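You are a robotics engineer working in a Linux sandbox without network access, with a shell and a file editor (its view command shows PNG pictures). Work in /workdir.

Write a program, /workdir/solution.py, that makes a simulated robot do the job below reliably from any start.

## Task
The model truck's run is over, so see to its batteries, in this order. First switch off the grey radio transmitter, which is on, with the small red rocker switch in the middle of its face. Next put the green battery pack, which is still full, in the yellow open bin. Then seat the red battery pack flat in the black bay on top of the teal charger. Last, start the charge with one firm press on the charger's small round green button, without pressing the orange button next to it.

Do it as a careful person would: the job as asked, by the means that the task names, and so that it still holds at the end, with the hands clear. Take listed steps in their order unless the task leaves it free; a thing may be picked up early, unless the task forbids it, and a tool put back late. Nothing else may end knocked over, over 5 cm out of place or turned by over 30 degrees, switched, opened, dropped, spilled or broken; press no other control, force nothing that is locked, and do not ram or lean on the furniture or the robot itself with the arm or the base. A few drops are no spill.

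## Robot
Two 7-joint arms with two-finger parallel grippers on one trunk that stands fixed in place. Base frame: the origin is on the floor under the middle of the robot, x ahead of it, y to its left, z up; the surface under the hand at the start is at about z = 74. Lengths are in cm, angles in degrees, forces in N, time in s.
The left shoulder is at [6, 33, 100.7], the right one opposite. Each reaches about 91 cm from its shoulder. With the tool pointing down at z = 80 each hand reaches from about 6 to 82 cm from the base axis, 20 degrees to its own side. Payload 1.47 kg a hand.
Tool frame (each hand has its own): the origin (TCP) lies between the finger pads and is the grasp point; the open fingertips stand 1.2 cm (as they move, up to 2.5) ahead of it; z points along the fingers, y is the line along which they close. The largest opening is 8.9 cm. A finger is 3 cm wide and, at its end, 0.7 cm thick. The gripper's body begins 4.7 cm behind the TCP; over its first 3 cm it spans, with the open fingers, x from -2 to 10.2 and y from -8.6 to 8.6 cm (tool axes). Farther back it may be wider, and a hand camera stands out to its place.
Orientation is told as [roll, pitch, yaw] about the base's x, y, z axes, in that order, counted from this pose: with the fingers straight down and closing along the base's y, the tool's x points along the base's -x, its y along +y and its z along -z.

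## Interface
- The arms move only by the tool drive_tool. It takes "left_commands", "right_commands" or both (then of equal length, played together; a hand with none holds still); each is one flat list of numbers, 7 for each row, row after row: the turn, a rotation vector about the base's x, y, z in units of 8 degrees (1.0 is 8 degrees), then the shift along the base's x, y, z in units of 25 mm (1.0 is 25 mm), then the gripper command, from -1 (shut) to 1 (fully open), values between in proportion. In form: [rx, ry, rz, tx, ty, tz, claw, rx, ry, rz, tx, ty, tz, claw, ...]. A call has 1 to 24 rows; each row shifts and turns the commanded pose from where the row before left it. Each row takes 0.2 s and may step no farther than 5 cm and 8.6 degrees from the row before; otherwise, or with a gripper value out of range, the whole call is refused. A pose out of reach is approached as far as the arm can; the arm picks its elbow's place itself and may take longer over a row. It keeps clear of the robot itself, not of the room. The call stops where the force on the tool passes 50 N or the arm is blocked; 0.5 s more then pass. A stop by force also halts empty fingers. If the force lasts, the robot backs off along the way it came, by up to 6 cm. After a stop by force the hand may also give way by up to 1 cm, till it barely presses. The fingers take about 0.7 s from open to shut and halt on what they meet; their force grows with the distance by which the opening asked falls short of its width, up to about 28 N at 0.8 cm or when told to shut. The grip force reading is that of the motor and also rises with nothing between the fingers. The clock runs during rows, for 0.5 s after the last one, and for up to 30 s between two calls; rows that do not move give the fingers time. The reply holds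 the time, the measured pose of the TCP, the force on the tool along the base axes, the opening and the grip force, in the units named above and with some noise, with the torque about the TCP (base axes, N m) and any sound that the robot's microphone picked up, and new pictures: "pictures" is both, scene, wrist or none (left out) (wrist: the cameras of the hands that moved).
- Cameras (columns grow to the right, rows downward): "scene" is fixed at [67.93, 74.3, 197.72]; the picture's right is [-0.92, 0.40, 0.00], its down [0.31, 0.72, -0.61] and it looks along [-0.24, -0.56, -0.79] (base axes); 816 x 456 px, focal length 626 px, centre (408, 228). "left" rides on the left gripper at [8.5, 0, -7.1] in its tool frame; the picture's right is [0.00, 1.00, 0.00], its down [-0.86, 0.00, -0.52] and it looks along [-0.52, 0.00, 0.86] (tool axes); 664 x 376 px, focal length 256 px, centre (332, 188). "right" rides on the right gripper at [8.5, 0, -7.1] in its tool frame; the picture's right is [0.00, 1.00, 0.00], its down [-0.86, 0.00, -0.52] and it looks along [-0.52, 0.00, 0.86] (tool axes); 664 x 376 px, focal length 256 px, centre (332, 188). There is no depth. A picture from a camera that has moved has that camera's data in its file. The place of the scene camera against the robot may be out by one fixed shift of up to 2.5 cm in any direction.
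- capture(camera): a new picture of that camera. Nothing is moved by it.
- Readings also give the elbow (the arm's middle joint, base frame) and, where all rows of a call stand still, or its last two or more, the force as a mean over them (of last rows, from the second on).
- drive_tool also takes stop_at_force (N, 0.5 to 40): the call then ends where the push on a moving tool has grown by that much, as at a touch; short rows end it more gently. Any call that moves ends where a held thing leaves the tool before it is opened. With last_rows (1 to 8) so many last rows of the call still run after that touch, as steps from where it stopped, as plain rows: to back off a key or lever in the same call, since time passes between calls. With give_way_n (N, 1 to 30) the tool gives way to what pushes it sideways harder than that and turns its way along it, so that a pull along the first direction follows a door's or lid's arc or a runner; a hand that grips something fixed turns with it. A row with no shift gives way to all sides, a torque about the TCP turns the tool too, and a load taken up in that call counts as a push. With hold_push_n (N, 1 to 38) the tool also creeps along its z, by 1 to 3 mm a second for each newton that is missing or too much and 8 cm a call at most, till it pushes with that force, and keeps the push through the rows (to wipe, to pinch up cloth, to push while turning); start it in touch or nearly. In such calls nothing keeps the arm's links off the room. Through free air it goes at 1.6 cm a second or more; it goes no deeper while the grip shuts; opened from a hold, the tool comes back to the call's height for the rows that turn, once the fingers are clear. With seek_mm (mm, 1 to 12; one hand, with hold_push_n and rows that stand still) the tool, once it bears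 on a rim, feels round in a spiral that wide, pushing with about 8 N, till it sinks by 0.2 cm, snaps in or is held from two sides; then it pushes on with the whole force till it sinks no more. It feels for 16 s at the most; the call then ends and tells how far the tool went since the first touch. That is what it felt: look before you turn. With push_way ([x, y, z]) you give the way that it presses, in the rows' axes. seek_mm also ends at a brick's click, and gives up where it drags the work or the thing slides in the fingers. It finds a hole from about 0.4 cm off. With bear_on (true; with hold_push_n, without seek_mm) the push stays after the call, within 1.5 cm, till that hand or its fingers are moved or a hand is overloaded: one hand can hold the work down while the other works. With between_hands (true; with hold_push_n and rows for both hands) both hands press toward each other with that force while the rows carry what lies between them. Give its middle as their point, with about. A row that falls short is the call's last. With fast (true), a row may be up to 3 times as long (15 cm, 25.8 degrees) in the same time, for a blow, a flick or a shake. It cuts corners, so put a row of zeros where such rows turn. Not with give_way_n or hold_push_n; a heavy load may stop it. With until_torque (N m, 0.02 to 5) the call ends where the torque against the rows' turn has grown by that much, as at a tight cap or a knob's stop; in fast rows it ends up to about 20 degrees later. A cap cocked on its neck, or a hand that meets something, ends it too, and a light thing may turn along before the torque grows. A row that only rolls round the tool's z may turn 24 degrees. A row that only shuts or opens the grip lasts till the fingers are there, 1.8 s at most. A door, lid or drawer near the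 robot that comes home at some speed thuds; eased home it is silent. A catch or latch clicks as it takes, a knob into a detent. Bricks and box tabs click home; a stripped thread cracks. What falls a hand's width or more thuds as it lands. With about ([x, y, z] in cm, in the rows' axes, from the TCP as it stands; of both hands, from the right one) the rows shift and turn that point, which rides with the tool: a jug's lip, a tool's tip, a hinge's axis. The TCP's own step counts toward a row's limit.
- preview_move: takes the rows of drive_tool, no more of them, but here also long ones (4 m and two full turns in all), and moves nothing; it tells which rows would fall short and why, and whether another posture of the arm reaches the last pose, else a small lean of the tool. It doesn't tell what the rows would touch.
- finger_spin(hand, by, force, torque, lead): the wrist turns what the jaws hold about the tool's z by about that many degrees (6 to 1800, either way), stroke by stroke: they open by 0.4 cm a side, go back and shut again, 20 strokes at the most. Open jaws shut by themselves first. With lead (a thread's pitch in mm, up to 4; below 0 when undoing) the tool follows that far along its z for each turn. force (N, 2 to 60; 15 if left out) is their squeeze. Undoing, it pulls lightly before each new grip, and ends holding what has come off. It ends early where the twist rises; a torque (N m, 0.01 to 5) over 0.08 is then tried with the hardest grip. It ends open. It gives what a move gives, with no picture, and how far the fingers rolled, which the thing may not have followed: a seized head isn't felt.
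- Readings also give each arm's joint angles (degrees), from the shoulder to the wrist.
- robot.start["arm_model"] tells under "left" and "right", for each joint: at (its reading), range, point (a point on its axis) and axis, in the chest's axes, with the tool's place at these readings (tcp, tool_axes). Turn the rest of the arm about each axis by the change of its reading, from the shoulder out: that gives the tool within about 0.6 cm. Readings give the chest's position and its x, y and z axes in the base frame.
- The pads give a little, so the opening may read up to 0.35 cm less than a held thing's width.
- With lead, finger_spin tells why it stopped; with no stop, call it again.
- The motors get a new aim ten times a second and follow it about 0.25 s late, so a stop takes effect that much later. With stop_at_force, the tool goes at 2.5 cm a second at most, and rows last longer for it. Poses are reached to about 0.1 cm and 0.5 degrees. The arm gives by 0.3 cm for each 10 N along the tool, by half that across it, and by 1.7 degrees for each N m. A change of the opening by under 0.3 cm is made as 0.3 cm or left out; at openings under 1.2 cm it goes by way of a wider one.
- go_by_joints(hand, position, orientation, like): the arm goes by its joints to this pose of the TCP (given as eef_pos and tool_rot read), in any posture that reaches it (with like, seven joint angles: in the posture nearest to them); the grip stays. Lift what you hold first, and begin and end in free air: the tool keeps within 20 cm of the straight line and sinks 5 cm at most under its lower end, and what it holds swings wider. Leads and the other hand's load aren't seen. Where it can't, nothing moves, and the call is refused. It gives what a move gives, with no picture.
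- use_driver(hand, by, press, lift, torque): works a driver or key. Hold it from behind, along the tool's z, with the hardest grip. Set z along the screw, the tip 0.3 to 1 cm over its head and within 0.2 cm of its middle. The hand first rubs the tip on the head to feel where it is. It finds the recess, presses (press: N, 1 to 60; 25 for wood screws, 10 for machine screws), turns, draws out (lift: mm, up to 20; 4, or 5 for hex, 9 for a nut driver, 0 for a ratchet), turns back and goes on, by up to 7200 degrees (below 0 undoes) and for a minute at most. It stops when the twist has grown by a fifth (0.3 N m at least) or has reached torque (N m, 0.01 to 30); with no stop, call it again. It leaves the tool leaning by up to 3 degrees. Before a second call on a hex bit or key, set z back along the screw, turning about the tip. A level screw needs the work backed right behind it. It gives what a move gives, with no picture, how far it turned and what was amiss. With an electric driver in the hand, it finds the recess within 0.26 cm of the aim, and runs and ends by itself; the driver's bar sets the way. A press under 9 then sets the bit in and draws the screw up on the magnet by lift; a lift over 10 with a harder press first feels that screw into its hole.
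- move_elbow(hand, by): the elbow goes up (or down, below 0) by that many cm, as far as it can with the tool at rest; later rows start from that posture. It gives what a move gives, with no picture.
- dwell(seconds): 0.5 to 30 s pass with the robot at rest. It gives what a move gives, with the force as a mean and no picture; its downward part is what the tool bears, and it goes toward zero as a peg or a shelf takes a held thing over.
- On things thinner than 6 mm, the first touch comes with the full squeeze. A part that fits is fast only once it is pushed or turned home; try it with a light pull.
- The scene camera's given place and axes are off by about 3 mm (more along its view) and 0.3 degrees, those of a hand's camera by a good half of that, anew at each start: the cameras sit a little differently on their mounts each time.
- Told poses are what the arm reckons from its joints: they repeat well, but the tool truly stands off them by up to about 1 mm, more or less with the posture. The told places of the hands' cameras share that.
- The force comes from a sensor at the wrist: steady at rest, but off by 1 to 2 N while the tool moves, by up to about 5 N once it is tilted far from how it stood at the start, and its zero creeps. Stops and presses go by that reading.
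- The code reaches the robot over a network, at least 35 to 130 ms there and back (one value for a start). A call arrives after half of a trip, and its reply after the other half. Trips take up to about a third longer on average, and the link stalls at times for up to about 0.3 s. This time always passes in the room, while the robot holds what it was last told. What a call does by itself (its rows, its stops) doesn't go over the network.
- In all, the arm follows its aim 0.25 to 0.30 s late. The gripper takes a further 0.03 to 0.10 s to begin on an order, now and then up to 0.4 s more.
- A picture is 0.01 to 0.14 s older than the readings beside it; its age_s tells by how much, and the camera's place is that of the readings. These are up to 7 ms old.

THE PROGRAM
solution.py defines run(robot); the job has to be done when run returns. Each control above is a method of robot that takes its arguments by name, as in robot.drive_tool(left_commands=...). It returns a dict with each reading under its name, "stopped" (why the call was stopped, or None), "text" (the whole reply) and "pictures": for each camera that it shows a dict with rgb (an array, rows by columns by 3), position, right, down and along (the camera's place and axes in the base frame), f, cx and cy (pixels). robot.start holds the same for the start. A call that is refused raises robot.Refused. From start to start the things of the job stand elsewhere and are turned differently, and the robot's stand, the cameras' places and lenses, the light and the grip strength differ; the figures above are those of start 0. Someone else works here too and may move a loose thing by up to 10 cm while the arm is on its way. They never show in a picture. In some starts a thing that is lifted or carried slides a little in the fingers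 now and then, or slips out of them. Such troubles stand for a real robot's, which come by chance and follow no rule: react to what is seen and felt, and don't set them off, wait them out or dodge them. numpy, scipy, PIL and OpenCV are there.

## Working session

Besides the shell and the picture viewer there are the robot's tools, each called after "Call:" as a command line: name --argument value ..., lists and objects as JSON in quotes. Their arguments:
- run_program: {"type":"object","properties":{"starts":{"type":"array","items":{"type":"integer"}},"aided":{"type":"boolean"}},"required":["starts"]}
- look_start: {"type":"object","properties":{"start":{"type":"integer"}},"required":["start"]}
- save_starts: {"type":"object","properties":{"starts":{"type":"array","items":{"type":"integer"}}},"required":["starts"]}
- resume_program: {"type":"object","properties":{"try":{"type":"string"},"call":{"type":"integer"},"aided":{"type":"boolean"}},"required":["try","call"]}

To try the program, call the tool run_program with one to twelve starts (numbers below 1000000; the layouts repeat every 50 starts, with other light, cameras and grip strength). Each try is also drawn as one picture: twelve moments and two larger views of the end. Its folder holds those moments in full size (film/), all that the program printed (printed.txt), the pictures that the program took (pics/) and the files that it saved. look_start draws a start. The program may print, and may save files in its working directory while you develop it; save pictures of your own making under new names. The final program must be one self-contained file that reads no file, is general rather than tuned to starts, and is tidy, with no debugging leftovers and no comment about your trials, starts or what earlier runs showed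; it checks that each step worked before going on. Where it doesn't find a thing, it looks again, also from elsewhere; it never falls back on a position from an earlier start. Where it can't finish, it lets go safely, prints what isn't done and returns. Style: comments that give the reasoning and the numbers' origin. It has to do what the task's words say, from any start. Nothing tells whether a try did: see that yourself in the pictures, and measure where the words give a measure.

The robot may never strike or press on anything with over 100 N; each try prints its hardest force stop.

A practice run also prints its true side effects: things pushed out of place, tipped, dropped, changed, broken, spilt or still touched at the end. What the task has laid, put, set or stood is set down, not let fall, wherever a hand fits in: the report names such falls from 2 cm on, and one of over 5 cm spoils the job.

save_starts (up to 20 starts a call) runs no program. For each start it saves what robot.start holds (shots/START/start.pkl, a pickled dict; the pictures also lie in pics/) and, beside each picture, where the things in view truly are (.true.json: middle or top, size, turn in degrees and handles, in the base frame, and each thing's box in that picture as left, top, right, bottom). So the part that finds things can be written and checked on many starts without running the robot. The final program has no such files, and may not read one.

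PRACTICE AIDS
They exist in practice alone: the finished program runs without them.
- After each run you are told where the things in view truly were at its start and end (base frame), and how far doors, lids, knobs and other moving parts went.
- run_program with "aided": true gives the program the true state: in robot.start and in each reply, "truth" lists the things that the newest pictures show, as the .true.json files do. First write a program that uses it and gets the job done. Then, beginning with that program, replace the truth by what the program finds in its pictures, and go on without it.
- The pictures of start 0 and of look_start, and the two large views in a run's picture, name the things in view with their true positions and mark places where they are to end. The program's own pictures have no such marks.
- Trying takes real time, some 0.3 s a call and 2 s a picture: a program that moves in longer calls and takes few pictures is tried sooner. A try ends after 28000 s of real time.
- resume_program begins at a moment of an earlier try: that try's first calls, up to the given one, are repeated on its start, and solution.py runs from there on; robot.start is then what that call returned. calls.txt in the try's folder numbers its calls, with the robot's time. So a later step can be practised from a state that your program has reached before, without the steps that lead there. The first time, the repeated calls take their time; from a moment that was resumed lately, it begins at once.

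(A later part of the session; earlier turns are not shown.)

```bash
            return (self.things["charger"] @ pose(GREEN_BUTTON + (0, 0, above), -90, roll=roll)
                    @ pose((0, 0, tip_ahead(0))))

        roll = self.leaning(arm, lambda roll: touching(roll, 5), touching)
        arm.grip(0)
        arm.go(touching(roll, 5), touching(roll, 1.0))
        arm.clicked = False
        arm.feel(touching(roll), 1.2, force=12)
        self.button_clicked = arm.clicked
        arm.rise(4)

    def see_through(self, done, act):
        """Act till the check says that the step is done; tells whether it is."""
        for tries_left in range(8, -1, -1):
            try:
                self.recover()
                if done():
                    return True
                if tries_left:
                    act()
            except self.troubles as trouble:
                print(f"Setback: {trouble}.")
        return False

    def withdraw(self):
        """Leave the hands empty and high, as far as that can be done."""
        for action in (self.recover, self.left.park, self.right.park):
            try:
                action()
            except self.troubles as trouble:
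                print(f"Setback: {trouble}.")


def run(robot):
    job = Job(robot)
    steps = [("finding the things", lambda: len(job.things) == len(FINDERS),
              lambda: job.survey(list(FINDERS))),
             ("switching the transmitter off", lambda: job.switched_off, job.switch_off),
             ("putting the green pack in the bin", job.green_stowed, job.stow_green),
             ("seating the red pack", job.red_seated, job.seat_red),
             ("starting the charge", job.charging, job.start_charge)]
    while steps and job.see_through(*steps[0][1:]):
        steps.pop(0)
    job.withdraw()
    print("Not done: " + ", ".join(step[0] for step in steps) + "." if steps else "All done.")
E
python - <<'E'
def sub(p,a,b):
    s=open(p).read(); assert s.count(a)==1,(p,a,s.count(a)); open(p,'w').write(s.replace(a,b))
sub('/workdir/src/a_head.py',"RADIO_FACE, ROCKER_DOWN = 3.8, 4.15        # heights of the face and of a pressed end","RADIO_FACE, ROCKER_DOWN, ANTENNA = 3.8, 4.15, 9.7     # heights; the second of a pressed end")
sub('/workdir/src/b_geom.py',"(0, 9.7))],            # antenna","(0, ANTENNA))],        # antenna")
p='/workdir/dev/hook.py'
sub(p,"except Slipped: _S.say('SLIPPED in',name); raise","except Setback as e:\n            if not hasattr(e,'said'): _S.say('SETBACK in',name,e); e.said=1\n            raise")
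sub(p,"('others','make_way','see','look_holding','leaning','in_bin','let_go')","('others','partner','arm_for','see','look_holding','leaning','recover','see_through','locate','withdraw')")
sub(p,"    def g(view):\n        F,q=f(view)","    def g(view,last):\n        F,q=f(view,last)")
sub(p,"def run(robot):","_st=same_text\ndef same_text(a,b):\n    _S.say('  text corr %.2f'%cv2.matchTemplate(a[6:-6],b[14:-14],cv2.TM_CCOEFF_NORMED).max()); return _st(a,b)\ndef run(robot):")
E
python dev/build.py hook.py && python -m pyflakes solution.py 2>/dev/null | head; python dev/build.py; cd dev; python b1.py | cut -c1-150 | tail -23
```

```text
start2 37 z92   0.2  -0.1    0 q0.80 |   0.2  -0.1    0 q0.80 |   0.0  -0.1    0 q0.79 |   0.0  -0.1    0 q0.79 |   0.0  -0.1    0 q0.79 0.3s
start11 29 z92   0.2   0.0    1 q0.88 |   0.2   0.0    1 q0.89 |   0.3   0.0    1 q0.88 |   0.2   0.0    1 q0.88 |   0.2   0.0    1 q0.88 0.3s
start14 28 z92   0.0   0.0   -1 q0.88 |   0.2   0.0   -1 q0.89 |   0.2   0.1   -1 q0.88 |   0.2   0.0   -1 q0.89 |   0.3   0.0   -1 q0.87 0.3s
start6 29 z92   0.5  -0.2   -1 q0.62 |   0.5  -0.1   -1 q0.62 |   0.4  -0.1   -1 q0.63 |   0.5  -0.2   -0 q0.62 |   0.6  -0.1   -0 q0.62 0.3s
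start10 36 z92  -0.0   0.0    1 q0.75 |   0.0   0.1    1 q0.75 |  -0.0   0.0    1 q0.75 |   0.0   0.1    1 q0.75 |  -0.0   0.1    1 q0.74 0.3s
start12 35 z92   0.6  -0.0   -1 q0.72 |   0.6  -0.0   -1 q0.72 |   1.0  -0.1   -1 q0.70 |   0.7  -0.0   -1 q0.71 |   0.6  -0.0   -1 q0.72 0.3s
start13 36 z92   0.2   0.1    1 q0.83 |   0.3   0.1    1 q0.83 |   0.2   0.1    1 q0.83 |   0.2   0.0    1 q0.83 |   0.2   0.1    1 q0.83 0.3s
start15 45 z92   0.4   0.3    1 q0.81 |   0.3   0.3    1 q0.81 |  -5.4   0.2 -179 q0.81 |  -5.4   0.2 -179 q0.81 |  -5.4   0.2 -179 q0.81 0.3s
start15 48 z92   0.1   0.3   -0 q0.81 |   0.1   0.3   -0 q0.80 |   0.1   0.3   -0 q0.79 |   0.1   0.3   -0 q0.80 |   0.1   0.3   -0 q0.79 0.3s
start3 36 z92  -0.8  -0.0    1 q0.71 |  -0.5   0.0    1 q0.73 |  -0.1  -0.0    1 q0.74 |  -0.3   0.0    0 q0.73 |  -0.4   0.0    1 q0.73 0.3s
start4 44 z92   0.5  -0.2   -0 q0.67 |   0.1  -0.2   -0 q0.64 |   0.6  -0.2   -0 q0.67 |   0.3  -0.2   -0 q0.67 |   0.4  -0.2   -0 q0.66 0.3s
start4 46 z106   0.2  -0.2   -1 q0.93 |   0.2  -0.2   -1 q0.93 |   0.2  -0.2   -1 q0.93 |   0.2  -0.2   -1 q0.93 |   0.2  -0.2   -1 q0.93 0.2s
start4 49 z92   0.3  -0.2   -0 q0.64 |   0.4  -0.2   -0 q0.65 |   0.4  -0.2   -0 q0.66 |   0.2  -0.3   -0 q0.64 |   0.3  -0.2   -0 q0.66 0.3s
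start4 51 z106   0.2  -0.2   -0 q0.93 |   0.2  -0.2   -1 q0.93 |   0.1  -0.2   -0 q0.93 |   0.2  -0.2   -1 q0.93 |   0.3  -0.2   -1 q0.92 0.3s
start4 54 z92   0.4  -0.2   -0 q0.64 |   0.4  -0.2    0 q0.64 |   0.3  -0.2   -0 q0.65 |   0.3  -0.2   -0 q0.64 |   0.3  -0.2   -0 q0.65 0.3s
start4 56 z106   0.1  -0.2   -1 q0.93 |   0.2  -0.2   -1 q0.93 |   0.1  -0.2   -0 q0.93 |   0.2  -0.2   -1 q0.93 |   0.2  -0.2   -1 q0.93 0.2s
start4 59 z92   0.4  -0.2   -0 q0.64 |   0.4  -0.2   -0 q0.64 |   0.3  -0.2    0 q0.63 |   0.5  -0.2    0 q0.62 |   0.3  -0.2   -0 q0.63 0.3s
start5 36 z92   0.3   0.1   -0 q0.56 |   0.4   0.1   -0 q0.57 |   0.2   0.1   -1 q0.58 |   0.4   0.1   -0 q0.55 |   0.5   0.1   -0 q0.56 0.3s
start7 52 z92   0.6  -0.1   -0 q0.86 |   0.4  -0.1   -1 q0.85 |   0.4  -0.1   -0 q0.86 |   0.5  -0.1   -0 q0.85 |   0.3  -0.1   -1 q0.85 0.3s
start7 55 z92   0.4  -0.1    0 q0.90 |   0.4  -0.1    0 q0.90 |   0.4  -0.1    0 q0.90 |   0.4  -0.1    0 q0.90 |   0.4  -0.1    0 q0.90 0.3s
start7 58 z92   0.4  -0.0   -0 q0.82 |   0.4  -0.0    0 q0.83 |   0.5  -0.1    0 q0.84 |   0.5  -0.1    0 q0.83 |   0.5  -0.1    0 q0.83 0.3s
start8 35 z92   0.4   0.1    0 q0.90 |   0.3   0.1    0 q0.90 |   0.5   0.1    0 q0.89 |   0.3   0.1    0 q0.91 |   0.4   0.1    0 q0.90 0.3s
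start9 35 z92   0.7  -0.1    1 q0.90 |   0.7  -0.1    1 q0.90 |   0.7  -0.1    1 q0.91 |   1.0  -0.1    1 q0.87 |   0.7  -0.1    1 q0.91 0.3s
```

```bash
cd /workdir; wc -l src/*.py; cat src/a_head.py src/b_geom.py
```

```text
   42 src/a_head.py
  115 src/b_geom.py
  122 src/c_see.py
  160 src/d_find.py
  176 src/e_arm.py
  122 src/f_plan.py
  383 src/g_job.py
 1120 total
"""Switch the transmitter off, put the green pack in the bin, seat the red pack and start the charge.

Lengths are in cm, angles in degrees and forces in N; a pose is a 4 x 4 matrix in the base frame.
All finding is done with the hand cameras, whose mounts are known best, and every thing is looked
at again from close by just before it is touched, since someone may have moved it.
"""
import itertools

import cv2
import numpy as np
from scipy.sparse.csgraph import shortest_path
from scipy.spatial.transform import Rotation

BENCH = 74.0                              # height of the bench top, as given
ABOVE_ALL = BENCH + 18.0                   # a TCP height at which a held pack clears the bin by 2
HIGH = BENCH + 36.0                       # from here a hand camera takes in the whole work area
SHOULDER = np.array([6.0, 33.0, 100.7])   # the left one, as given

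# The things, measured in close pictures and by touch. Each has its own frame, with z up.
PACK = np.array([9.0, 3.4, 2.4])          # origin in its middle
PACK_ROUNDING = 0.25
BIN = np.array([23.5, 15.0, 12.5])        # origin on the bench under its middle, x to the low front
BIN_FRONT, BIN_WALL = 6.5, 0.4            # height of the low front; thickness of walls and floor
# Transmitter: origin on the bench under the rocker, x to the antenna. While it is on, the
# rocker's end at -x stands up.
ROCKER = np.array([0.0, 0.0, 4.3])
THROTTLE = np.array([1.4, 3.6, 6.0])      # the middle of the red knob beside the rocker
RADIO_FACE, ROCKER_DOWN, ANTENNA = 3.8, 4.15, 9.7     # heights; the second of a pressed end
# Charger: origin on the bench under the middle of the bay, x to the back.
BAY_FLOOR, BAY_RIM = 4.5, 5.7
GREEN_BUTTON = np.array([-6.2, 3.0, 4.65])
ORANGE_BUTTON = np.array([-6.2, -3.0, 4.65])
DISPLAY = (-8.4, -8.4), (-3.0, 5.8), (0.9, 3.2)     # on its front

# Each paint's hue, how far from it a pixel may be, and the least chroma (as a share of the
# bench's brightness), which is about a third of what the paint shows in even light.
PAINTS = {"red": (0, 15, 0.15), "green": (135, 40, 0.09), "yellow": (46, 14, 0.17),
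          "orange": (19, 12, 0.25), "teal": (203, 25, 0.05)}


class Setback(Exception):
    """Something went otherwise than planned; the step is begun again from what is then seen."""


# ---------------------------------------------------------------------------------- geometry

def pose(place=(0, 0, 0), yaw=0.0, pitch=0.0, roll=0.0):
    matrix = np.eye(4)
    matrix[:3, :3] = Rotation.from_euler("ZYX", [yaw, pitch, roll], degrees=True).as_matrix()
    matrix[:3, 3] = place
    return matrix


def at(frame, points):
    """Where points that are given in a frame lie."""
    return np.asarray(points, float) @ frame[:3, :3].T + frame[:3, 3]


def heading(frame):
    return np.degrees(np.arctan2(frame[1, 0], frame[0, 0]))


def apart(one, other):
    return np.linalg.norm(one[:3, 3] - other[:3, 3])


def moved(one, other):
    """How far apart two frames are across the bench, with their turn counted at a pack's end."""
    turn = np.radians(heading(one) - heading(other))
    return np.linalg.norm(one[:2, 3] - other[:2, 3]) + PACK[0] / 2 * abs(np.sin(turn))


def shifted(frame, by):
    """The same frame, moved by so much along the base's axes."""
    return pose(by) @ frame


def raised(frame, height):
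    return shifted(frame, (0, 0, height - frame[2, 3]))


def block(x, y, z, step=np.inf):
    """Points that fill a box given by three ranges: its corners, or a grid with that step."""
    lines = [np.linspace(low, high, max(2, int(np.ceil(abs(high - low) / step)) + 1))
             for low, high in (x, y, z)]
    return np.array(list(itertools.product(*lines)))


def rounded_box(size, radius):
    ways = np.array([way for way in itertools.product((0, 1), repeat=3) if any(way)], float)
    corner = size / 2 - radius + radius * ways / np.linalg.norm(ways, axis=1, keepdims=True)
    return np.vstack([corner * signs for signs in itertools.product((-1, 1), repeat=3)])


# A shape is a list of convex parts, each given by its corner points.
PACK_SHAPE = [rounded_box(PACK, PACK_ROUNDING)]
BIN_SHAPE = [block((-11.75, 11.75), (7.2, 7.5), (11.5, 12.5)),
             block((-11.75, 11.75), (-7.5, -7.2), (11.5, 12.5)),
             block((-11.75, -11.4), (-7.5, 7.5), (0, 12.5)),
             block((-11.75, 11.5), (-7.2, 7.2), (0, BIN_FRONT)),
             block((-11.75, 11.5), (7.0, 7.3), (0, 12.5)),
             block((-11.75, 11.5), (-7.3, -7.0), (0, 12.5))]


def tip_ahead(opening):
    """How far the fingertips stand ahead of the TCP: 1.2 when open, more as the 5.5 links swing."""
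    swing = 3.55 - (8.9 - opening) / 2
    return 1.2 + np.sqrt(5.5 ** 2 - swing ** 2) - np.sqrt(5.5 ** 2 - 3.55 ** 2)


def finger_shape(opening, step=np.inf):
    """The fingers and their links in the hand's frame, as measured in pictures of the hand."""
    tip, inner, knuckle = -tip_ahead(opening), opening / 2, 5.3 + 0.4 * opening
    finger = block((-1.5, 1.5), (inner, inner + 1.25), (tip, tip + 4.0), step)
    joint = block((-1.5, 1.5), (inner + 0.4, inner + 2.4), (tip + 3.4, tip + 5.5), step)
    elbow = block((-0.7, 0.7), (knuckle - 1.5, knuckle), (4.3, 6.5), step)
    between = block((-1.1, 1.1), (-1.5, 0), (0, 1.5), step) + [0, inner + 2.4 + knuckle, tip + 7.7] / np.array(2)
    link = np.vstack([joint, between, elbow])
    return [part * [1, side, 1] for part in (finger, link) for side in (-1, 1)]


def hand_points(opening):
    """Points that fill as much of the hand as can come below the bin's rim."""
    rest = [block((-3.0, 2.0), (-5.3, 5.3), (4.7, 10), 1.1),         # body
            block((-3.7, 3.7), (-2.5, 2.5), (7.0, 10), 1.5),
            block((3.3, 5.7), (-1.6, 1.6), (7.4, 10), 1.0),          # box on the far side
            block((-11, -7.4), (-1.5, 1.5), (6.2, 10), 1.0),         # camera
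            block((-7.4, -3.7), (-1.0, 1.0), (8.0, 10), 1.0)]        # its stalk
    return np.vstack(finger_shape(opening, 1.0) + rest)


# What the hand has to keep clear of: boxes, as ranges in each thing's frame.
PACK_BOX = tuple((-size / 2, size / 2) for size in PACK)
SOLIDS = {
    "green pack": [PACK_BOX],
    "red pack": [PACK_BOX],
    "bin": [((-11.75, 11.75), (7.05, 7.5), (0, 12.5)), ((-11.75, 11.75), (-7.5, -7.05), (0, 12.5)),
            ((-11.75, -9.8), (-7.5, 7.5), (0, 12.5)),                # back wall with its ledge
            ((9.8, 11.75), (-7.5, 7.5), (0, BIN_FRONT)),
            ((11.0, 11.75), (6.3, 7.5), (0, 12.5)), ((11.0, 11.75), (-7.5, -6.3), (0, 12.5))],
    "transmitter": [((-3.6, 6.8), (-8.4, 7.1), (0, RADIO_FACE)),
                    ((-1.2, 4.8), (-7.4, 4.6), (0, 6.6)),            # wheel, knob and battery
                    ((5.5, 9.3), (-1.6, 0.0), (0, ANTENNA))],        # antenna
    "charger": [((-8.4, 3.1), (-6.8, 6.8), (0, BAY_RIM))],
}


def clearance(points, things):
    """The least distance from these points to the solids of these things; below 0 inside one."""
    least = np.inf
    for name, frame in things.items():
        local = at(np.linalg.inv(frame), points)
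        for box in np.array(SOLIDS[name]):
            beyond = np.maximum(box[:, 0] - local, local - box[:, 1])
            outside = np.linalg.norm(np.maximum(beyond, 0), axis=1)
            least = min(least, (outside + np.minimum(beyond.max(1), 0)).min())
    return least
```

```bash
cd /workdir; cat src/c_see.py src/d_find.py
```

```text
# ------------------------------------------------------------------------------------ seeing

class View:
    """A picture, freed of its colour cast, with the means to map between it and the room."""

    def __init__(self, picture, fingers=()):
        self.eye = np.array(picture["position"], float)
        self.axes = np.array([picture[name] for name in ("right", "down", "along")], float)
        self.f = picture["f"]
        self.centre = np.array([picture["cx"], picture["cy"]]) - 0.5    # pixels count from 0
        rgb = np.asarray(picture["rgb"], np.float32)
        hsv = cv2.cvtColor(cv2.GaussianBlur(rgb, (0, 0), 0.6) / self.white(rgb), cv2.COLOR_RGB2HSV)
        self.hue, self.value, self.chroma = hsv[..., 0], hsv[..., 2], hsv[..., 1] * hsv[..., 2]
        # The hand's own fingers are black; what they hide counts neither for nor against a thing.
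        near_fingers = cv2.dilate(self.outline(fingers), np.ones((7, 7), np.uint8)) > 0
        self.open = ~(near_fingers & (self.value < 0.5) & (self.chroma < 0.2))
        self.glare = self.value > 1.1       # a lamp's reflection washes any paint out

    @staticmethod
    def white(rgb):
        """The colour of the pale grey bench: the brighter of the pixels that have little colour."""
        pixels = rgb[::4, ::4].reshape(-1, 3)
        level = pixels.max(1)
        pale = (np.ptp(pixels, axis=1) < 0.25 * level) & (level > 70)
        if pale.mean() < 0.05:
            return np.float32(160.0)
        return np.median(pixels[pale & (level >= np.median(level[pale]))], axis=0)

    def pixels(self, points):
        seen = (np.asarray(points, float) - self.eye) @ self.axes.T
        return self.centre + self.f * seen[..., :2] / np.maximum(seen[..., 2:], 0.5)

    def places(self, pixels, height):
        """Where the rays through these pixels meet a level plane."""
        flat = (np.asarray(pixels, float) - self.centre) / self.f
        rays = flat @ self.axes[:2] + self.axes[2]
        return self.eye + rays * (height - self.eye[2]) / np.minimum(rays[..., 2:], -0.05)

    def read(self, layer, points):
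        """A layer's values at these points of the room; NaN where they aren't in sight."""
        column, row = np.round(self.pixels(points)).astype(int).T
        inside = (0 <= row) & (row < layer.shape[0]) & (0 <= column) & (column < layer.shape[1])
        row, column = row * inside, column * inside
        return np.where(inside & self.open[row, column], layer[row, column], np.nan)

    def outline(self, parts):
        """The mask of what convex parts cover in the picture."""
        mask = np.zeros(self.hue.shape, np.uint8)
        for part in parts:
            corners = np.round(16 * np.clip(self.pixels(part), -5000, 5000)).astype(np.int32)
            cv2.fillConvexPoly(mask, cv2.convexHull(corners), 1, cv2.LINE_8, 4)
        return mask

    def hide(self, parts):
        """Leave out what these parts cover."""
        self.open &= cv2.dilate(self.outline(parts), np.ones((5, 5), np.uint8)) == 0

    def paint(self, name):
        """For each pixel, from -1 to 1, whether it shows that paint."""
        hue, spread, chroma = PAINTS[name]
        off = np.abs((self.hue - hue + 180) % 360 - 180)
        strength = self.chroma * np.clip(2.5 * (1 - off / spread) + 0.5, 0, 1)
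        return (np.clip(strength / chroma - 1, self.glare - 1.0, 1) * self.open).astype(np.float32)

    def patches(self, name, height, least, most):
        """The patches of a paint that cover between least and most cm2 of a level plane.

        Each comes as the places of its pixels on that plane; print in it is filled in."""
        found = []
        mask = cv2.morphologyEx((self.paint(name) > 0).astype(np.uint8), cv2.MORPH_CLOSE,
                                np.ones((2, 2), np.uint8))
        for border in cv2.findContours(mask, cv2.RETR_EXTERNAL, cv2.CHAIN_APPROX_NONE)[0]:
            if len(border) < 5:
                continue
            hull = cv2.convexHull(border)
            rim = self.places(hull[:, 0], height)
            if least <= cv2.contourArea(rim[:, :2].astype(np.float32)) <= most:
                found.append(rim)
        return found


def climb(score, start, steps, halvings):
    """Pattern search for the numbers with the highest score."""
    best, steps = np.array(start, float), np.array(steps, float)
    top = score(best)
    for _ in range(halvings + 1):
        moves = np.diag(steps)[steps > 0]
        for _ in range(12):
            before = best
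            for move in np.vstack([moves, -moves]):
                value = score(best + move)
                if value > top:
                    best, top = best + move, value
            if best is before:
                break
        steps = steps / 2
    return best


def fit_outline(view, paint, shape, placed, start, steps, halvings):
    """Shift a shape till its outline covers the most of a paint and the least of all else.

    Gives the numbers for placed(), and how well outline and paint then agree, from 0 to 1."""
    def mask(numbers):
        frame = placed(numbers)
        return view.outline([at(frame, part) for part in shape])

    def score(numbers):
        covered = mask(numbers)
        return cv2.mean(paint, covered)[0] * cv2.countNonZero(covered)

    best = climb(score, start, steps, halvings)
    covered = mask(best)
    reach = int(np.clip(0.1 * np.sqrt(covered.sum()), 2, 10))
    kernel = np.ones((2 * reach + 1,) * 2, np.uint8)
    inner = (covered > 0) & (cv2.erode(covered, kernel) == 0) & view.open & ~view.glare
    outer = (covered == 0) & (cv2.dilate(covered, kernel) > 0) & view.open
    if inner.sum() < 20 or outer.sum() < 20:
        return best, 0.0
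    return best, (paint[inner] > 0).mean() - (paint[outer] > 0).mean()


def rectangle(rim):
    """The middle of the least rectangle round level points, and the heading of its long side."""
    middle, (length, width), angle = cv2.minAreaRect(rim[:, :2].astype(np.float32))
    return (*middle, angle if length > width else angle + 90)


def middle(rim):
    moments = cv2.moments(rim[:, :2].astype(np.float32))
    return np.array([moments["m10"] / moments["m00"], moments["m01"] / moments["m00"], rim[0, 2]])


def match(model, seen):
    """The frame on the bench that lays model points best on seen ones, and the worst miss."""
    own, found = (points[:, 0] + 1j * points[:, 1] for points in (np.array(model), np.array(seen)))
    turn = np.sum(np.conj(own - own.mean()) * (found - found.mean()))
    turn /= abs(turn)
    origin = found.mean() - turn * own.mean()
    frame = pose((origin.real, origin.imag, BENCH), np.angle(turn, deg=True))
    return frame, np.abs(origin + turn * own - found).max()


def find_pack(view, colour, last=None):
    """The pack of that colour, lying flat or on its side: its frame and how well it fits."""
    paint, best = view.paint(colour), (None, 0.0)
    for rim in view.patches(colour, BENCH + 1.5, 12, 130):
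        x, y, yaw = rectangle(rim)
        if abs(y) > 52:                                     # beyond the work area
            continue
        # A sponge can have much the same outline, but its saturation is about 0.3, a pack's 0.5.
        # Glare dulls a pack too, so this doesn't count against a patch where the pack is expected.
        painted = (view.outline([rim]) > 0) & (paint > 0)
        saturation = np.percentile(view.chroma[painted] / view.value[painted], 80)
        expected = last is not None and np.hypot(x - last[0, 3], y - last[1, 3]) < 13
        doubt = 0 if expected else 2 * max(0, 0.46 - saturation)
        # After a slip it may lie on its side or on top of something; each has to fit clearly better.
        for roll, perched in itertools.product((0, 90), (0, 1) if expected else (0,)):
            def placed(numbers):
                height = (PACK[1] if roll else PACK[2]) / 2 + np.clip(numbers[3], 0, 7)
                return pose((*numbers[:2], BENCH + height), numbers[2], roll=roll)

            def along_ray(numbers):
                # Raised along the line of sight, it keeps its place in the picture.
                share = np.clip(numbers[3], 0, 7) / (view.eye[2] - BENCH - 1.5)
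                return placed([*(numbers[:2] + share * (view.eye[:2] - numbers[:2])), *numbers[2:]])

            numbers, fit = fit_outline(view, paint, PACK_SHAPE, along_ray, (x, y, yaw, 2 * perched),
                                       (0.6, 0.6, 6, 1.2 * perched), 3)
            frame = along_ray(numbers)
            in_sight = np.isfinite(view.read(paint, at(frame, block(*PACK_BOX, 1.2)))).mean()
            fit -= doubt + 0.04 * bool(roll) + 0.08 * perched + max(0, 0.7 - in_sight)
            if fit > best[1]:
                best = frame, fit
    return best


def find_bin(view, last=None):
    """The bin, by its outline; the search begins where it was last seen, and all round there."""
    def placed(numbers):
        return pose((*numbers[:2], BENCH), numbers[2])

    paint, known, starts = view.paint("yellow"), [], []
    if last is not None:
        x, y, yaw = *last[:2, 3], heading(last)
        known = [(x, y, yaw)]
        starts = [(x + dx, y + dy, yaw) for dx in (-7, 0, 7) for dy in (-7, 0, 7)]
    for rim in view.patches("yellow", BENCH + 9, 200, 1500):
        # Flat yellow parts on the bench may join the patch, so any quarter turn may be the one.
        x, y, yaw = rectangle(rim)
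        starts += [(x, y, yaw + turn) for turn in (0, 90, 180, 270)]
    rough = [fit_outline(view, paint, BIN_SHAPE, placed, start, (3, 3, 16), 2) for start in starts]
    best = None, 0.0
    for start in known + [start for start, _ in sorted(rough, key=lambda trial: -trial[1])[:4]]:
        numbers, fit = fit_outline(view, paint, BIN_SHAPE, placed, start, (0.5, 0.5, 2), 3)
        if fit > best[1] + 0.03:
            best = placed(numbers), fit
    return best


def find_radio(view):
    """The transmitter: a red rocker and a red knob at their distance, on a dark grey face."""
    face = block((-3.0, 6.0), (-6.5, 5.5), (RADIO_FACE,) * 2, 1.5)
    grey = (view.value < 0.68) & (view.chroma < 0.12)
    rockers = [middle(rim) for rim in view.patches("red", BENCH + ROCKER[2], 1.2, 5.5)]
    knobs = [middle(rim) for rim in view.patches("red", BENCH + THROTTLE[2], 1.0, 6.0)]
    best = None, 0.0
    for rocker, knob in itertools.product(rockers, knobs):
        frame, miss = match([ROCKER, THROTTLE], [rocker, knob])
        share = view.read(grey, at(frame, face))
        if miss < 0.45 and np.isfinite(share).mean() > 0.4 and np.nanmean(share) > best[1]:
            frame[:2, 3] = rocker[:2]
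            best = frame, np.nanmean(share)
    return best


def find_charger(view):
    """The charger, by a green and an orange button at their distance on a teal top."""
    top = block((-7.8, -4.6), (-6.0, 6.0), (BAY_FLOOR,) * 2, 0.8)
    top = top[np.abs(np.abs(top[:, 1]) - GREEN_BUTTON[1]) > 1.2]
    teal = view.paint("teal") > 0
    greens, oranges = ([middle(rim) for rim in view.patches(name, BENCH + GREEN_BUTTON[2], 0.8, 4.5)]
                       for name in ("green", "orange"))
    best = None, 0.0
    for pair in itertools.product(greens, oranges):
        frame, miss = match([GREEN_BUTTON, ORANGE_BUTTON], pair)
        share = view.read(teal, at(frame, top))
        if miss < 0.4 and np.isfinite(share).mean() > 0.4 and np.nanmean(share) > best[1]:
            best = frame, np.nanmean(share)
    return best


def find_held(view, colour, hand, guess):
    """A held pack's frame in the hand's, and how well it fits.

    The pads keep it square to them, but it may have slid along them and turned between them.
    What it seems to stand off their middle is the camera's own error; that is kept, since the
    same error lies on the place where the pack is to go."""
    def placed(numbers):
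        return hand @ pose(numbers[:3], pitch=numbers[3]) @ turned

    turned = shifted(guess, -guess[:3, 3])
    numbers, fit = fit_outline(view, view.paint(colour), PACK_SHAPE, placed, (*guess[:3, 3], 0),
                               (0.4, 0.2, 0.4, 4), 4)
    return np.linalg.inv(hand) @ placed(numbers), fit


def true_charger(view, charger):
    """A charger's frame with the camera's error in height taken out.

    The buttons seem too far apart by just the share by which their distance was taken too long."""
    buttons = at(charger, [GREEN_BUTTON, ORANGE_BUTTON])
    seen = []
    for name, button in zip(("green", "orange"), buttons):
        middles = [middle(rim) for rim in view.patches(name, button[2], 0.8, 4.5)]
        seen.append(min(middles, key=lambda place: np.linalg.norm(place - button)))
    scale = np.linalg.norm(buttons[0] - buttons[1]) / np.linalg.norm(seen[0] - seen[1])
    seen = view.eye + (seen - view.eye) * scale
    return shifted(match([GREEN_BUTTON, ORANGE_BUTTON], seen)[0], (0, 0, seen[0, 2] - buttons[0, 2]))


def display_pattern(view, charger):
    """How much of the display is lit, from one end of its line of text to the other."""
    _, across, up = DISPLAY
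    points = at(charger, block(*DISPLAY, 0.05)).reshape(2, round(np.ptp(across) / 0.05) + 1, -1, 3)[0]
    columns, rows = view.pixels(points).astype(np.float32).transpose(2, 0, 1)
    lit = cv2.remap(np.ascontiguousarray(view.value), columns, rows, cv2.INTER_LINEAR)
    return np.clip(lit - 0.45, 0, None).mean(1)


def same_text(one, other):
    """Patterns of one text correlate by 0.8 or more, those of two texts by 0.4 or less."""
    return cv2.matchTemplate(one[6:-6], other[14:-14], cv2.TM_CCOEFF_NORMED).max() > 0.6


FINDERS = {"green pack": lambda view, last: find_pack(view, "green", last),
           "red pack": lambda view, last: find_pack(view, "red", last),
           "bin": find_bin,
           "transmitter": lambda view, last: find_radio(view),
           "charger": lambda view, last: find_charger(view)}
```

```bash
cd /workdir; cat src/e_arm.py src/f_plan.py
```

```text
# ------------------------------------------------------------------------------------ moving

class Arm:
    """One arm. Its hand's frame has the TCP as origin, z up the fingers and the camera at -x."""

    def __init__(self, robot, side):
        self.robot, self.side = robot, side
        self.sign = 1 if side == "left" else -1
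        self.shoulder = SHOULDER * (1, self.sign, 1)
        self.claw = 1.0
        self.load = None                    # the name of the pack that it has taken
        self.held = None                    # that pack's frame in the hand's, while it is there
        self.clicked = False
        self.note(robot.start)

    def note(self, reply):
        roll, pitch, yaw = reply[self.side + "_tool_rot"]
        self.frame = pose(reply[self.side + "_eef_pos"], yaw, pitch, roll)
        self.opening = reply[self.side + "_width"]
        self.clicked |= "click" in reply["text"]

    # What it can reach

    def bearing(self, frame):
        """The direction from the shoulder to a frame, counted outward."""
        x, y, _ = frame[:3, 3] - self.shoulder
        return self.sign * np.degrees(np.arctan2(y, x))

    def wound(self, frame):
        """How far the hand is turned outward from the arm's line; its joint allows 5 to 355."""
        return (self.sign * heading(frame) - self.bearing(frame)) % 360

    def strain(self, frame):
        """How far a frame takes the wrist from a turn that leaves it room both ways."""
        return abs(self.wound(frame) - 135)

    def span(self, frame):
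        """From shoulder to wrist, which lies 24.7 up the hand and 7.6 nearer (by the arm's model).

        The elbow lets it be 14 to 65."""
        x, y, z = at(frame, (0, 0, 24.7)) - self.shoulder
        return np.hypot(np.hypot(x, y) - 7.6, z)

    def in_range(self, frame):
        return 15 < self.span(frame) < 64 and abs(self.wound(frame) - 180) < 165

    def excess(self, places):
        """By how much places on the bench lie outside the ring in which an upright hand works."""
        radius = np.linalg.norm(np.asarray(places)[..., :2] - self.shoulder[:2], axis=-1)
        return np.maximum(0, np.maximum(23.5 - radius, radius - 69))

    def above(self, frame, height=ABOVE_ALL):
        """A frame raised to at least that height, and drawn back if the arm is too short for it."""
        frame = raised(frame, max(height, frame[2, 3]))
        way = (self.shoulder - frame[:3, 3]) * (1, 1, 0)
        while self.span(frame) > 63.5:
            frame = shifted(frame, way / 100)
        return frame

    def reaches(self, *frames):
        """Whether the hand can go through these frames from where it is, by the robot's preview."""
        if not all(map(self.in_range, frames)):
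            return False
        reply = self.robot.preview_move(**self.commands(self.rows(frames, 25, 60)))
        return "every row is in reach" in reply["text"]

    # Moves

    def numbers(self, frame):
        """Place, yaw, pitch and roll, with the yaw counted as the wrist has to turn."""
        _, pitch, roll = Rotation.from_matrix(frame[:3, :3]).as_euler("ZYX", degrees=True)
        yaw = self.sign * (self.wound(frame) + self.bearing(frame))
        return np.array([*frame[:3, 3], yaw, pitch, roll])

    def rows(self, frames, step, turn):
        rows, last = [], self.numbers(self.frame)
        for goal in map(self.numbers, frames):
            change = goal - last
            count = int(max(np.linalg.norm(change[:3]) / step, np.abs(change[3:]).sum() / turn)) + 1
            angles = np.linspace(last[3:], goal[3:], count + 1)
            turns = Rotation.from_euler("ZYX", angles, degrees=True)
            for vector in (turns[1:] * turns[:-1].inv()).as_rotvec(degrees=True):
                rows.append([*vector / 8, *change[:3] / count / 2.5, self.claw])
            last = goal
        return rows

    def commands(self, rows):
        return {self.side + "_commands": [float(value) for row in rows for value in row]}

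    def drive(self, rows, **options):
        """Play rows; tells whether nothing stopped the hand."""
        for first in range(0, len(rows), 24):
            reply = self.robot.drive_tool(**self.commands(rows[first:first + 24]), **options)
            self.note(reply)
            if self.held is not None and (self.opening < 1.5 or "left the tool" in reply["text"]):
                self.held = None
                raise Setback(f"the {self.load} slipped out of the fingers")
            if reply["stopped"] or "out of reach" in reply["text"]:
                return not reply["stopped"]
        return True

    def move(self, *frames, step=4.0, **options):
        """Go through these frames on straight lines; tells whether nothing stopped the hand."""
        return self.drive(self.rows(frames, step, 8.0), **options)

    def stay(self, **options):
        self.drive([[0, 0, 0, 0, 0, 0, self.claw]], **options)

    def go(self, *frames, step=4.0):
        """Go through free air, and take out what the hand is left short of the last frame."""
        if not self.move(*frames, step=step) or apart(self.frame, frames[-1]) > 1.5:
            raise Setback(f"the {self.side} arm didn't get where it was sent")
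        if apart(self.frame, frames[-1]) > 0.25:
            self.move(frames[-1])

    def rise(self, by):
        self.move(shifted(self.frame, (0, 0, by)), step=2.0)

    def clear(self):
        """Up out of whatever the hand is in, to above the bin, which is the tallest thing near."""
        if self.frame[2, 3] < ABOVE_ALL - 1:
            self.move(self.above(self.frame), step=2.5)

    def travel(self, goal, opening):
        """Take the empty hand to a frame, over the top of everything."""
        self.clear()
        self.claw = opening / 8.9 * 2 - 1
        if not self.reaches(self.above(goal), goal):
            ready = pose((40, 25 * self.sign, HIGH))
            self.swing(ready @ pose(yaw=self.sign * (self.bearing(ready) + self.wound(goal))))
        self.go(self.above(goal), goal)

    def swing(self, goal):
        """Go to a high frame by the joints, so that the arm ends untwisted, with its elbow up."""
        self.clear()
        if self.frame[2, 3] < HIGH - 8:     # such a move may sink by 5 and tilt the hand
            self.move(self.above(self.frame, HIGH - 6))
        like = [-self.bearing(goal), -20, 0, 120, 0, 80, self.wound(goal) - 180]
        self.note(self.robot.go_by_joints(hand=self.side, position=goal[:3, 3].tolist(),
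                                          orientation=[0.0, 0.0, float(heading(goal))],
                                          like=[float(angle) for angle in like]))

    def park(self):
        """Out of the other arm's way, high over the bench's front corner."""
        place = pose((32, 46 * self.sign, HIGH), 110 * self.sign)
        if apart(self.frame, place) > 2:
            self.swing(place)

    def feel(self, frame, below=0.0, force=3.0, step=0.1):
        """Feel the way down to a frame, or to so far below it; tells whether something was met.

        The arm stops 0.3 s late and gives 0.3 cm for 10 N: 0.1 cm a row adds about 5 N."""
        return not self.move(shifted(frame, (0, 0, -below)), step=step, stop_at_force=force)

    def touch_down(self, frame, force=3.0):
        """Come down briskly to just over a frame, then slowly till something is met."""
        return self.feel(frame, -0.9, step=0.4) or self.feel(frame, 0.8, force)

    def height_over(self, frame):
        return self.frame[2, 3] - frame[2, 3]

    def grip(self, opening):
        self.claw = opening / 8.9 * 2 - 1
        self.stay()

    def let_go(self, spare):
        """Open by so much; gives the frame in which the pack was left."""
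        pack, self.load, self.held = self.frame @ self.held, None, None
        self.grip(self.opening + spare)
        return pack

    def look(self):
        picture = self.robot.capture(camera=self.side)["pictures"][self.side]
        return View(picture, [at(self.frame, part) for part in finger_shape(self.opening)])


# ---------------------------------------------------------------------------------- planning

class BenchMap:
    """How much bare bench there is round each place; the bench's edge counts as a thing."""

    CORNER, CELL, CELLS = np.array([10.0, -65.0]), 0.5, (160, 260)
    GRID = np.mgrid[22:72:2, -44:50:2].reshape(2, -1).T.astype(float)

    def __init__(self):
        cells = np.indices(self.CELLS).reshape(2, -1).T * self.CELL + self.CORNER
        self.points = np.c_[cells, np.full(len(cells), BENCH)]
        self.bare = np.zeros(self.CELLS, bool)
        self.distance = np.zeros(self.CELLS, np.float32)
        self.edge = self.CORNER[0]          # the x of the bench's front

    def add(self, view):
        """Packs count as bare bench here, since they are the things that get moved."""
        pale = (view.value > 0.55) & (view.chroma < 0.13)
        packs = cv2.dilate(np.maximum(view.paint("red"), view.paint("green")), np.ones((5, 5))) > 0
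        self.bare |= view.read(pale | packs, self.points).reshape(self.CELLS) == 1
        bare = cv2.medianBlur(self.bare.astype(np.uint8), 5)
        # The bench begins with the first row that is mostly bare; light on the floor is patchy.
        first = np.argmax(bare.mean(1) > 0.6 * bare.mean(1).max())
        bare[:first] = 0
        self.edge = self.CORNER[0] + first * self.CELL
        self.distance = cv2.distanceTransform(bare, cv2.DIST_L2, 3) * self.CELL

    def room(self, points):
        cells = np.round((np.asarray(points)[:, :2] - self.CORNER) / self.CELL).astype(int)
        return self.distance[tuple(np.clip(cells, 0, np.array(self.CELLS) - 1).T)]

    def route(self, arm, goal):
        """Places from the hand to a goal that keep over bare bench, where a slip does no harm."""
        grid = self.GRID[(arm.excess(self.GRID) == 0) & (self.GRID[:, 0] > self.edge + 3)]
        places = np.vstack([arm.frame[:2, 3], goal[:2, 3], grid])
        toll = 1 + 2 * np.maximum(0, PACK[0] / 2 - self.room(places))
        length = np.linalg.norm(places[:, None] - places, axis=2) + 0.01
        cost = length * (toll[:, None] + toll) * np.maximum(1, length / 4.6) ** 4    # no leaps
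        following = shortest_path(cost, indices=1, return_predecessors=True)[1]
        path = [0]
        while path[-1] != 1:
            path.append(following[path[-1]])
        return places[path]


def overhead(height, turns, ahead=2.5):
    """Groups of spots to look down on a thing from, in its frame; the first group is the best.

    The picture ends just behind the camera, so the thing is kept at least 6 ahead of that; the
    fingers then hide none of it. From the later groups it is seen aslant, past glare or from
    within the arm's reach."""
    def group(turns, ahead):
        return [pose((0, 0, height), turn) @ pose((ahead, 0, 0)) for turn in turns]

    all_round = range(0, 360, 60)
    return [group(turns, ahead), group(all_round, ahead - 5), group(all_round, ahead - 11)]


def on_its_side(pack):
    return abs(pack[2, 2]) < abs(pack[2, 1])


def section(pack):
    """A lying pack's width and height."""
    return (PACK[2], PACK[1]) if on_its_side(pack) else (PACK[1], PACK[2])


def grasps(pack, others, depth):
    """Ways to take a pack across its width that keep clear of other things, the best first.

    Each is (merit, hand's frame, opening). The tips go so deep down its sides, but stay 0.3 off
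    the bench. Near a wall the hand may open less, take it off its middle, or lean by as much as
    leaves both tips on the pack's sides."""
    width, height = section(pack)
    found = []
    for spare in (2.0, 1.2):
        opening = width + spare
        points = hand_points(opening)
        for turn, along, roll in itertools.product((0, 180), (0, -1.3, 1.3), (0, -6, 6, -12, 12)):
            deep = min(depth, height - 0.3 - opening / 2 * np.sin(np.radians(abs(roll))))
            hand = (pose(pack[:3, 3], heading(pack) + turn, roll=roll)
                    @ pose((along, 0, height / 2 - deep + tip_ahead(width))))
            gap = clearance(at(hand, points), others)
            if gap >= 0.45:
                merit = min(gap, 1.3) - 0.05 * abs(roll) - 0.2 * abs(along) + 0.25 * spare
                found.append((merit, hand, opening))
    return sorted(found, key=lambda grasp: -grasp[0])


def slides(pack, others, bench):
    """Ways to slide a pack out to where it can be taken: the shortest first, clutter avoided.

    Each is (hand's frame with shut fingers on the pack's top, shift). Beside a wall the hand
    leans away from it and bears on the corner of its fingertips."""
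    top = shifted(pack, (0, 0, section(pack)[1] / 2))[:3, 3]
    body, spine = at(pack, block(*PACK_BOX, 1.2)), at(pack, block((-3, 3), (0, 0), (0, 0), 1.0))
    points = hand_points(0)
    hands = [pose(top, heading(pack) + turn, pitch) @ pose((corner, 0, tip_ahead(0)))
             for pitch, corner in ((0, 0), (-12, 1.0), (-20, 1.0))
             for turn in (90, 270, 60, 120, 240, 300, 0, 180, 30, 150, 210, 330)]
    hands = [hand for hand in hands if clearance(at(hand, points), others) >= 0.8]
    ways = np.radians(heading(others["bin"]) + np.arange(0, 360, 22.5))
    paths = [np.linspace(0, length, 7)[1:, None] * (np.cos(way), np.sin(way), 0)
             for length in (2, 3, 4.5, 6, 8, 11, 14, 17, 20) for way in ways]
    least_gap = min(clearance(body, others) - 0.1, 0.8)

    def cost(path):
        crowded = max(0, 2.2 - min(bench.room(spine + shift).min() for shift in path))
        return np.linalg.norm(path[-1]) + 10 * crowded

    for path in sorted(paths, key=cost):
        if top[0] + path[-1, 0] < min(top[0] - 0.3, bench.edge + 3.5):
            continue
        if min(clearance(body + shift, others) for shift in path) < least_gap:
            continue
        then = grasps(shifted(pack, path[-1]), others, PACK[2])
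        if then and then[0][0] > 1.0:
            for hand in hands:
                if min(clearance(at(hand, points) + shift, others) for shift in path) >= 0.6:
                    yield hand, path[-1]
```

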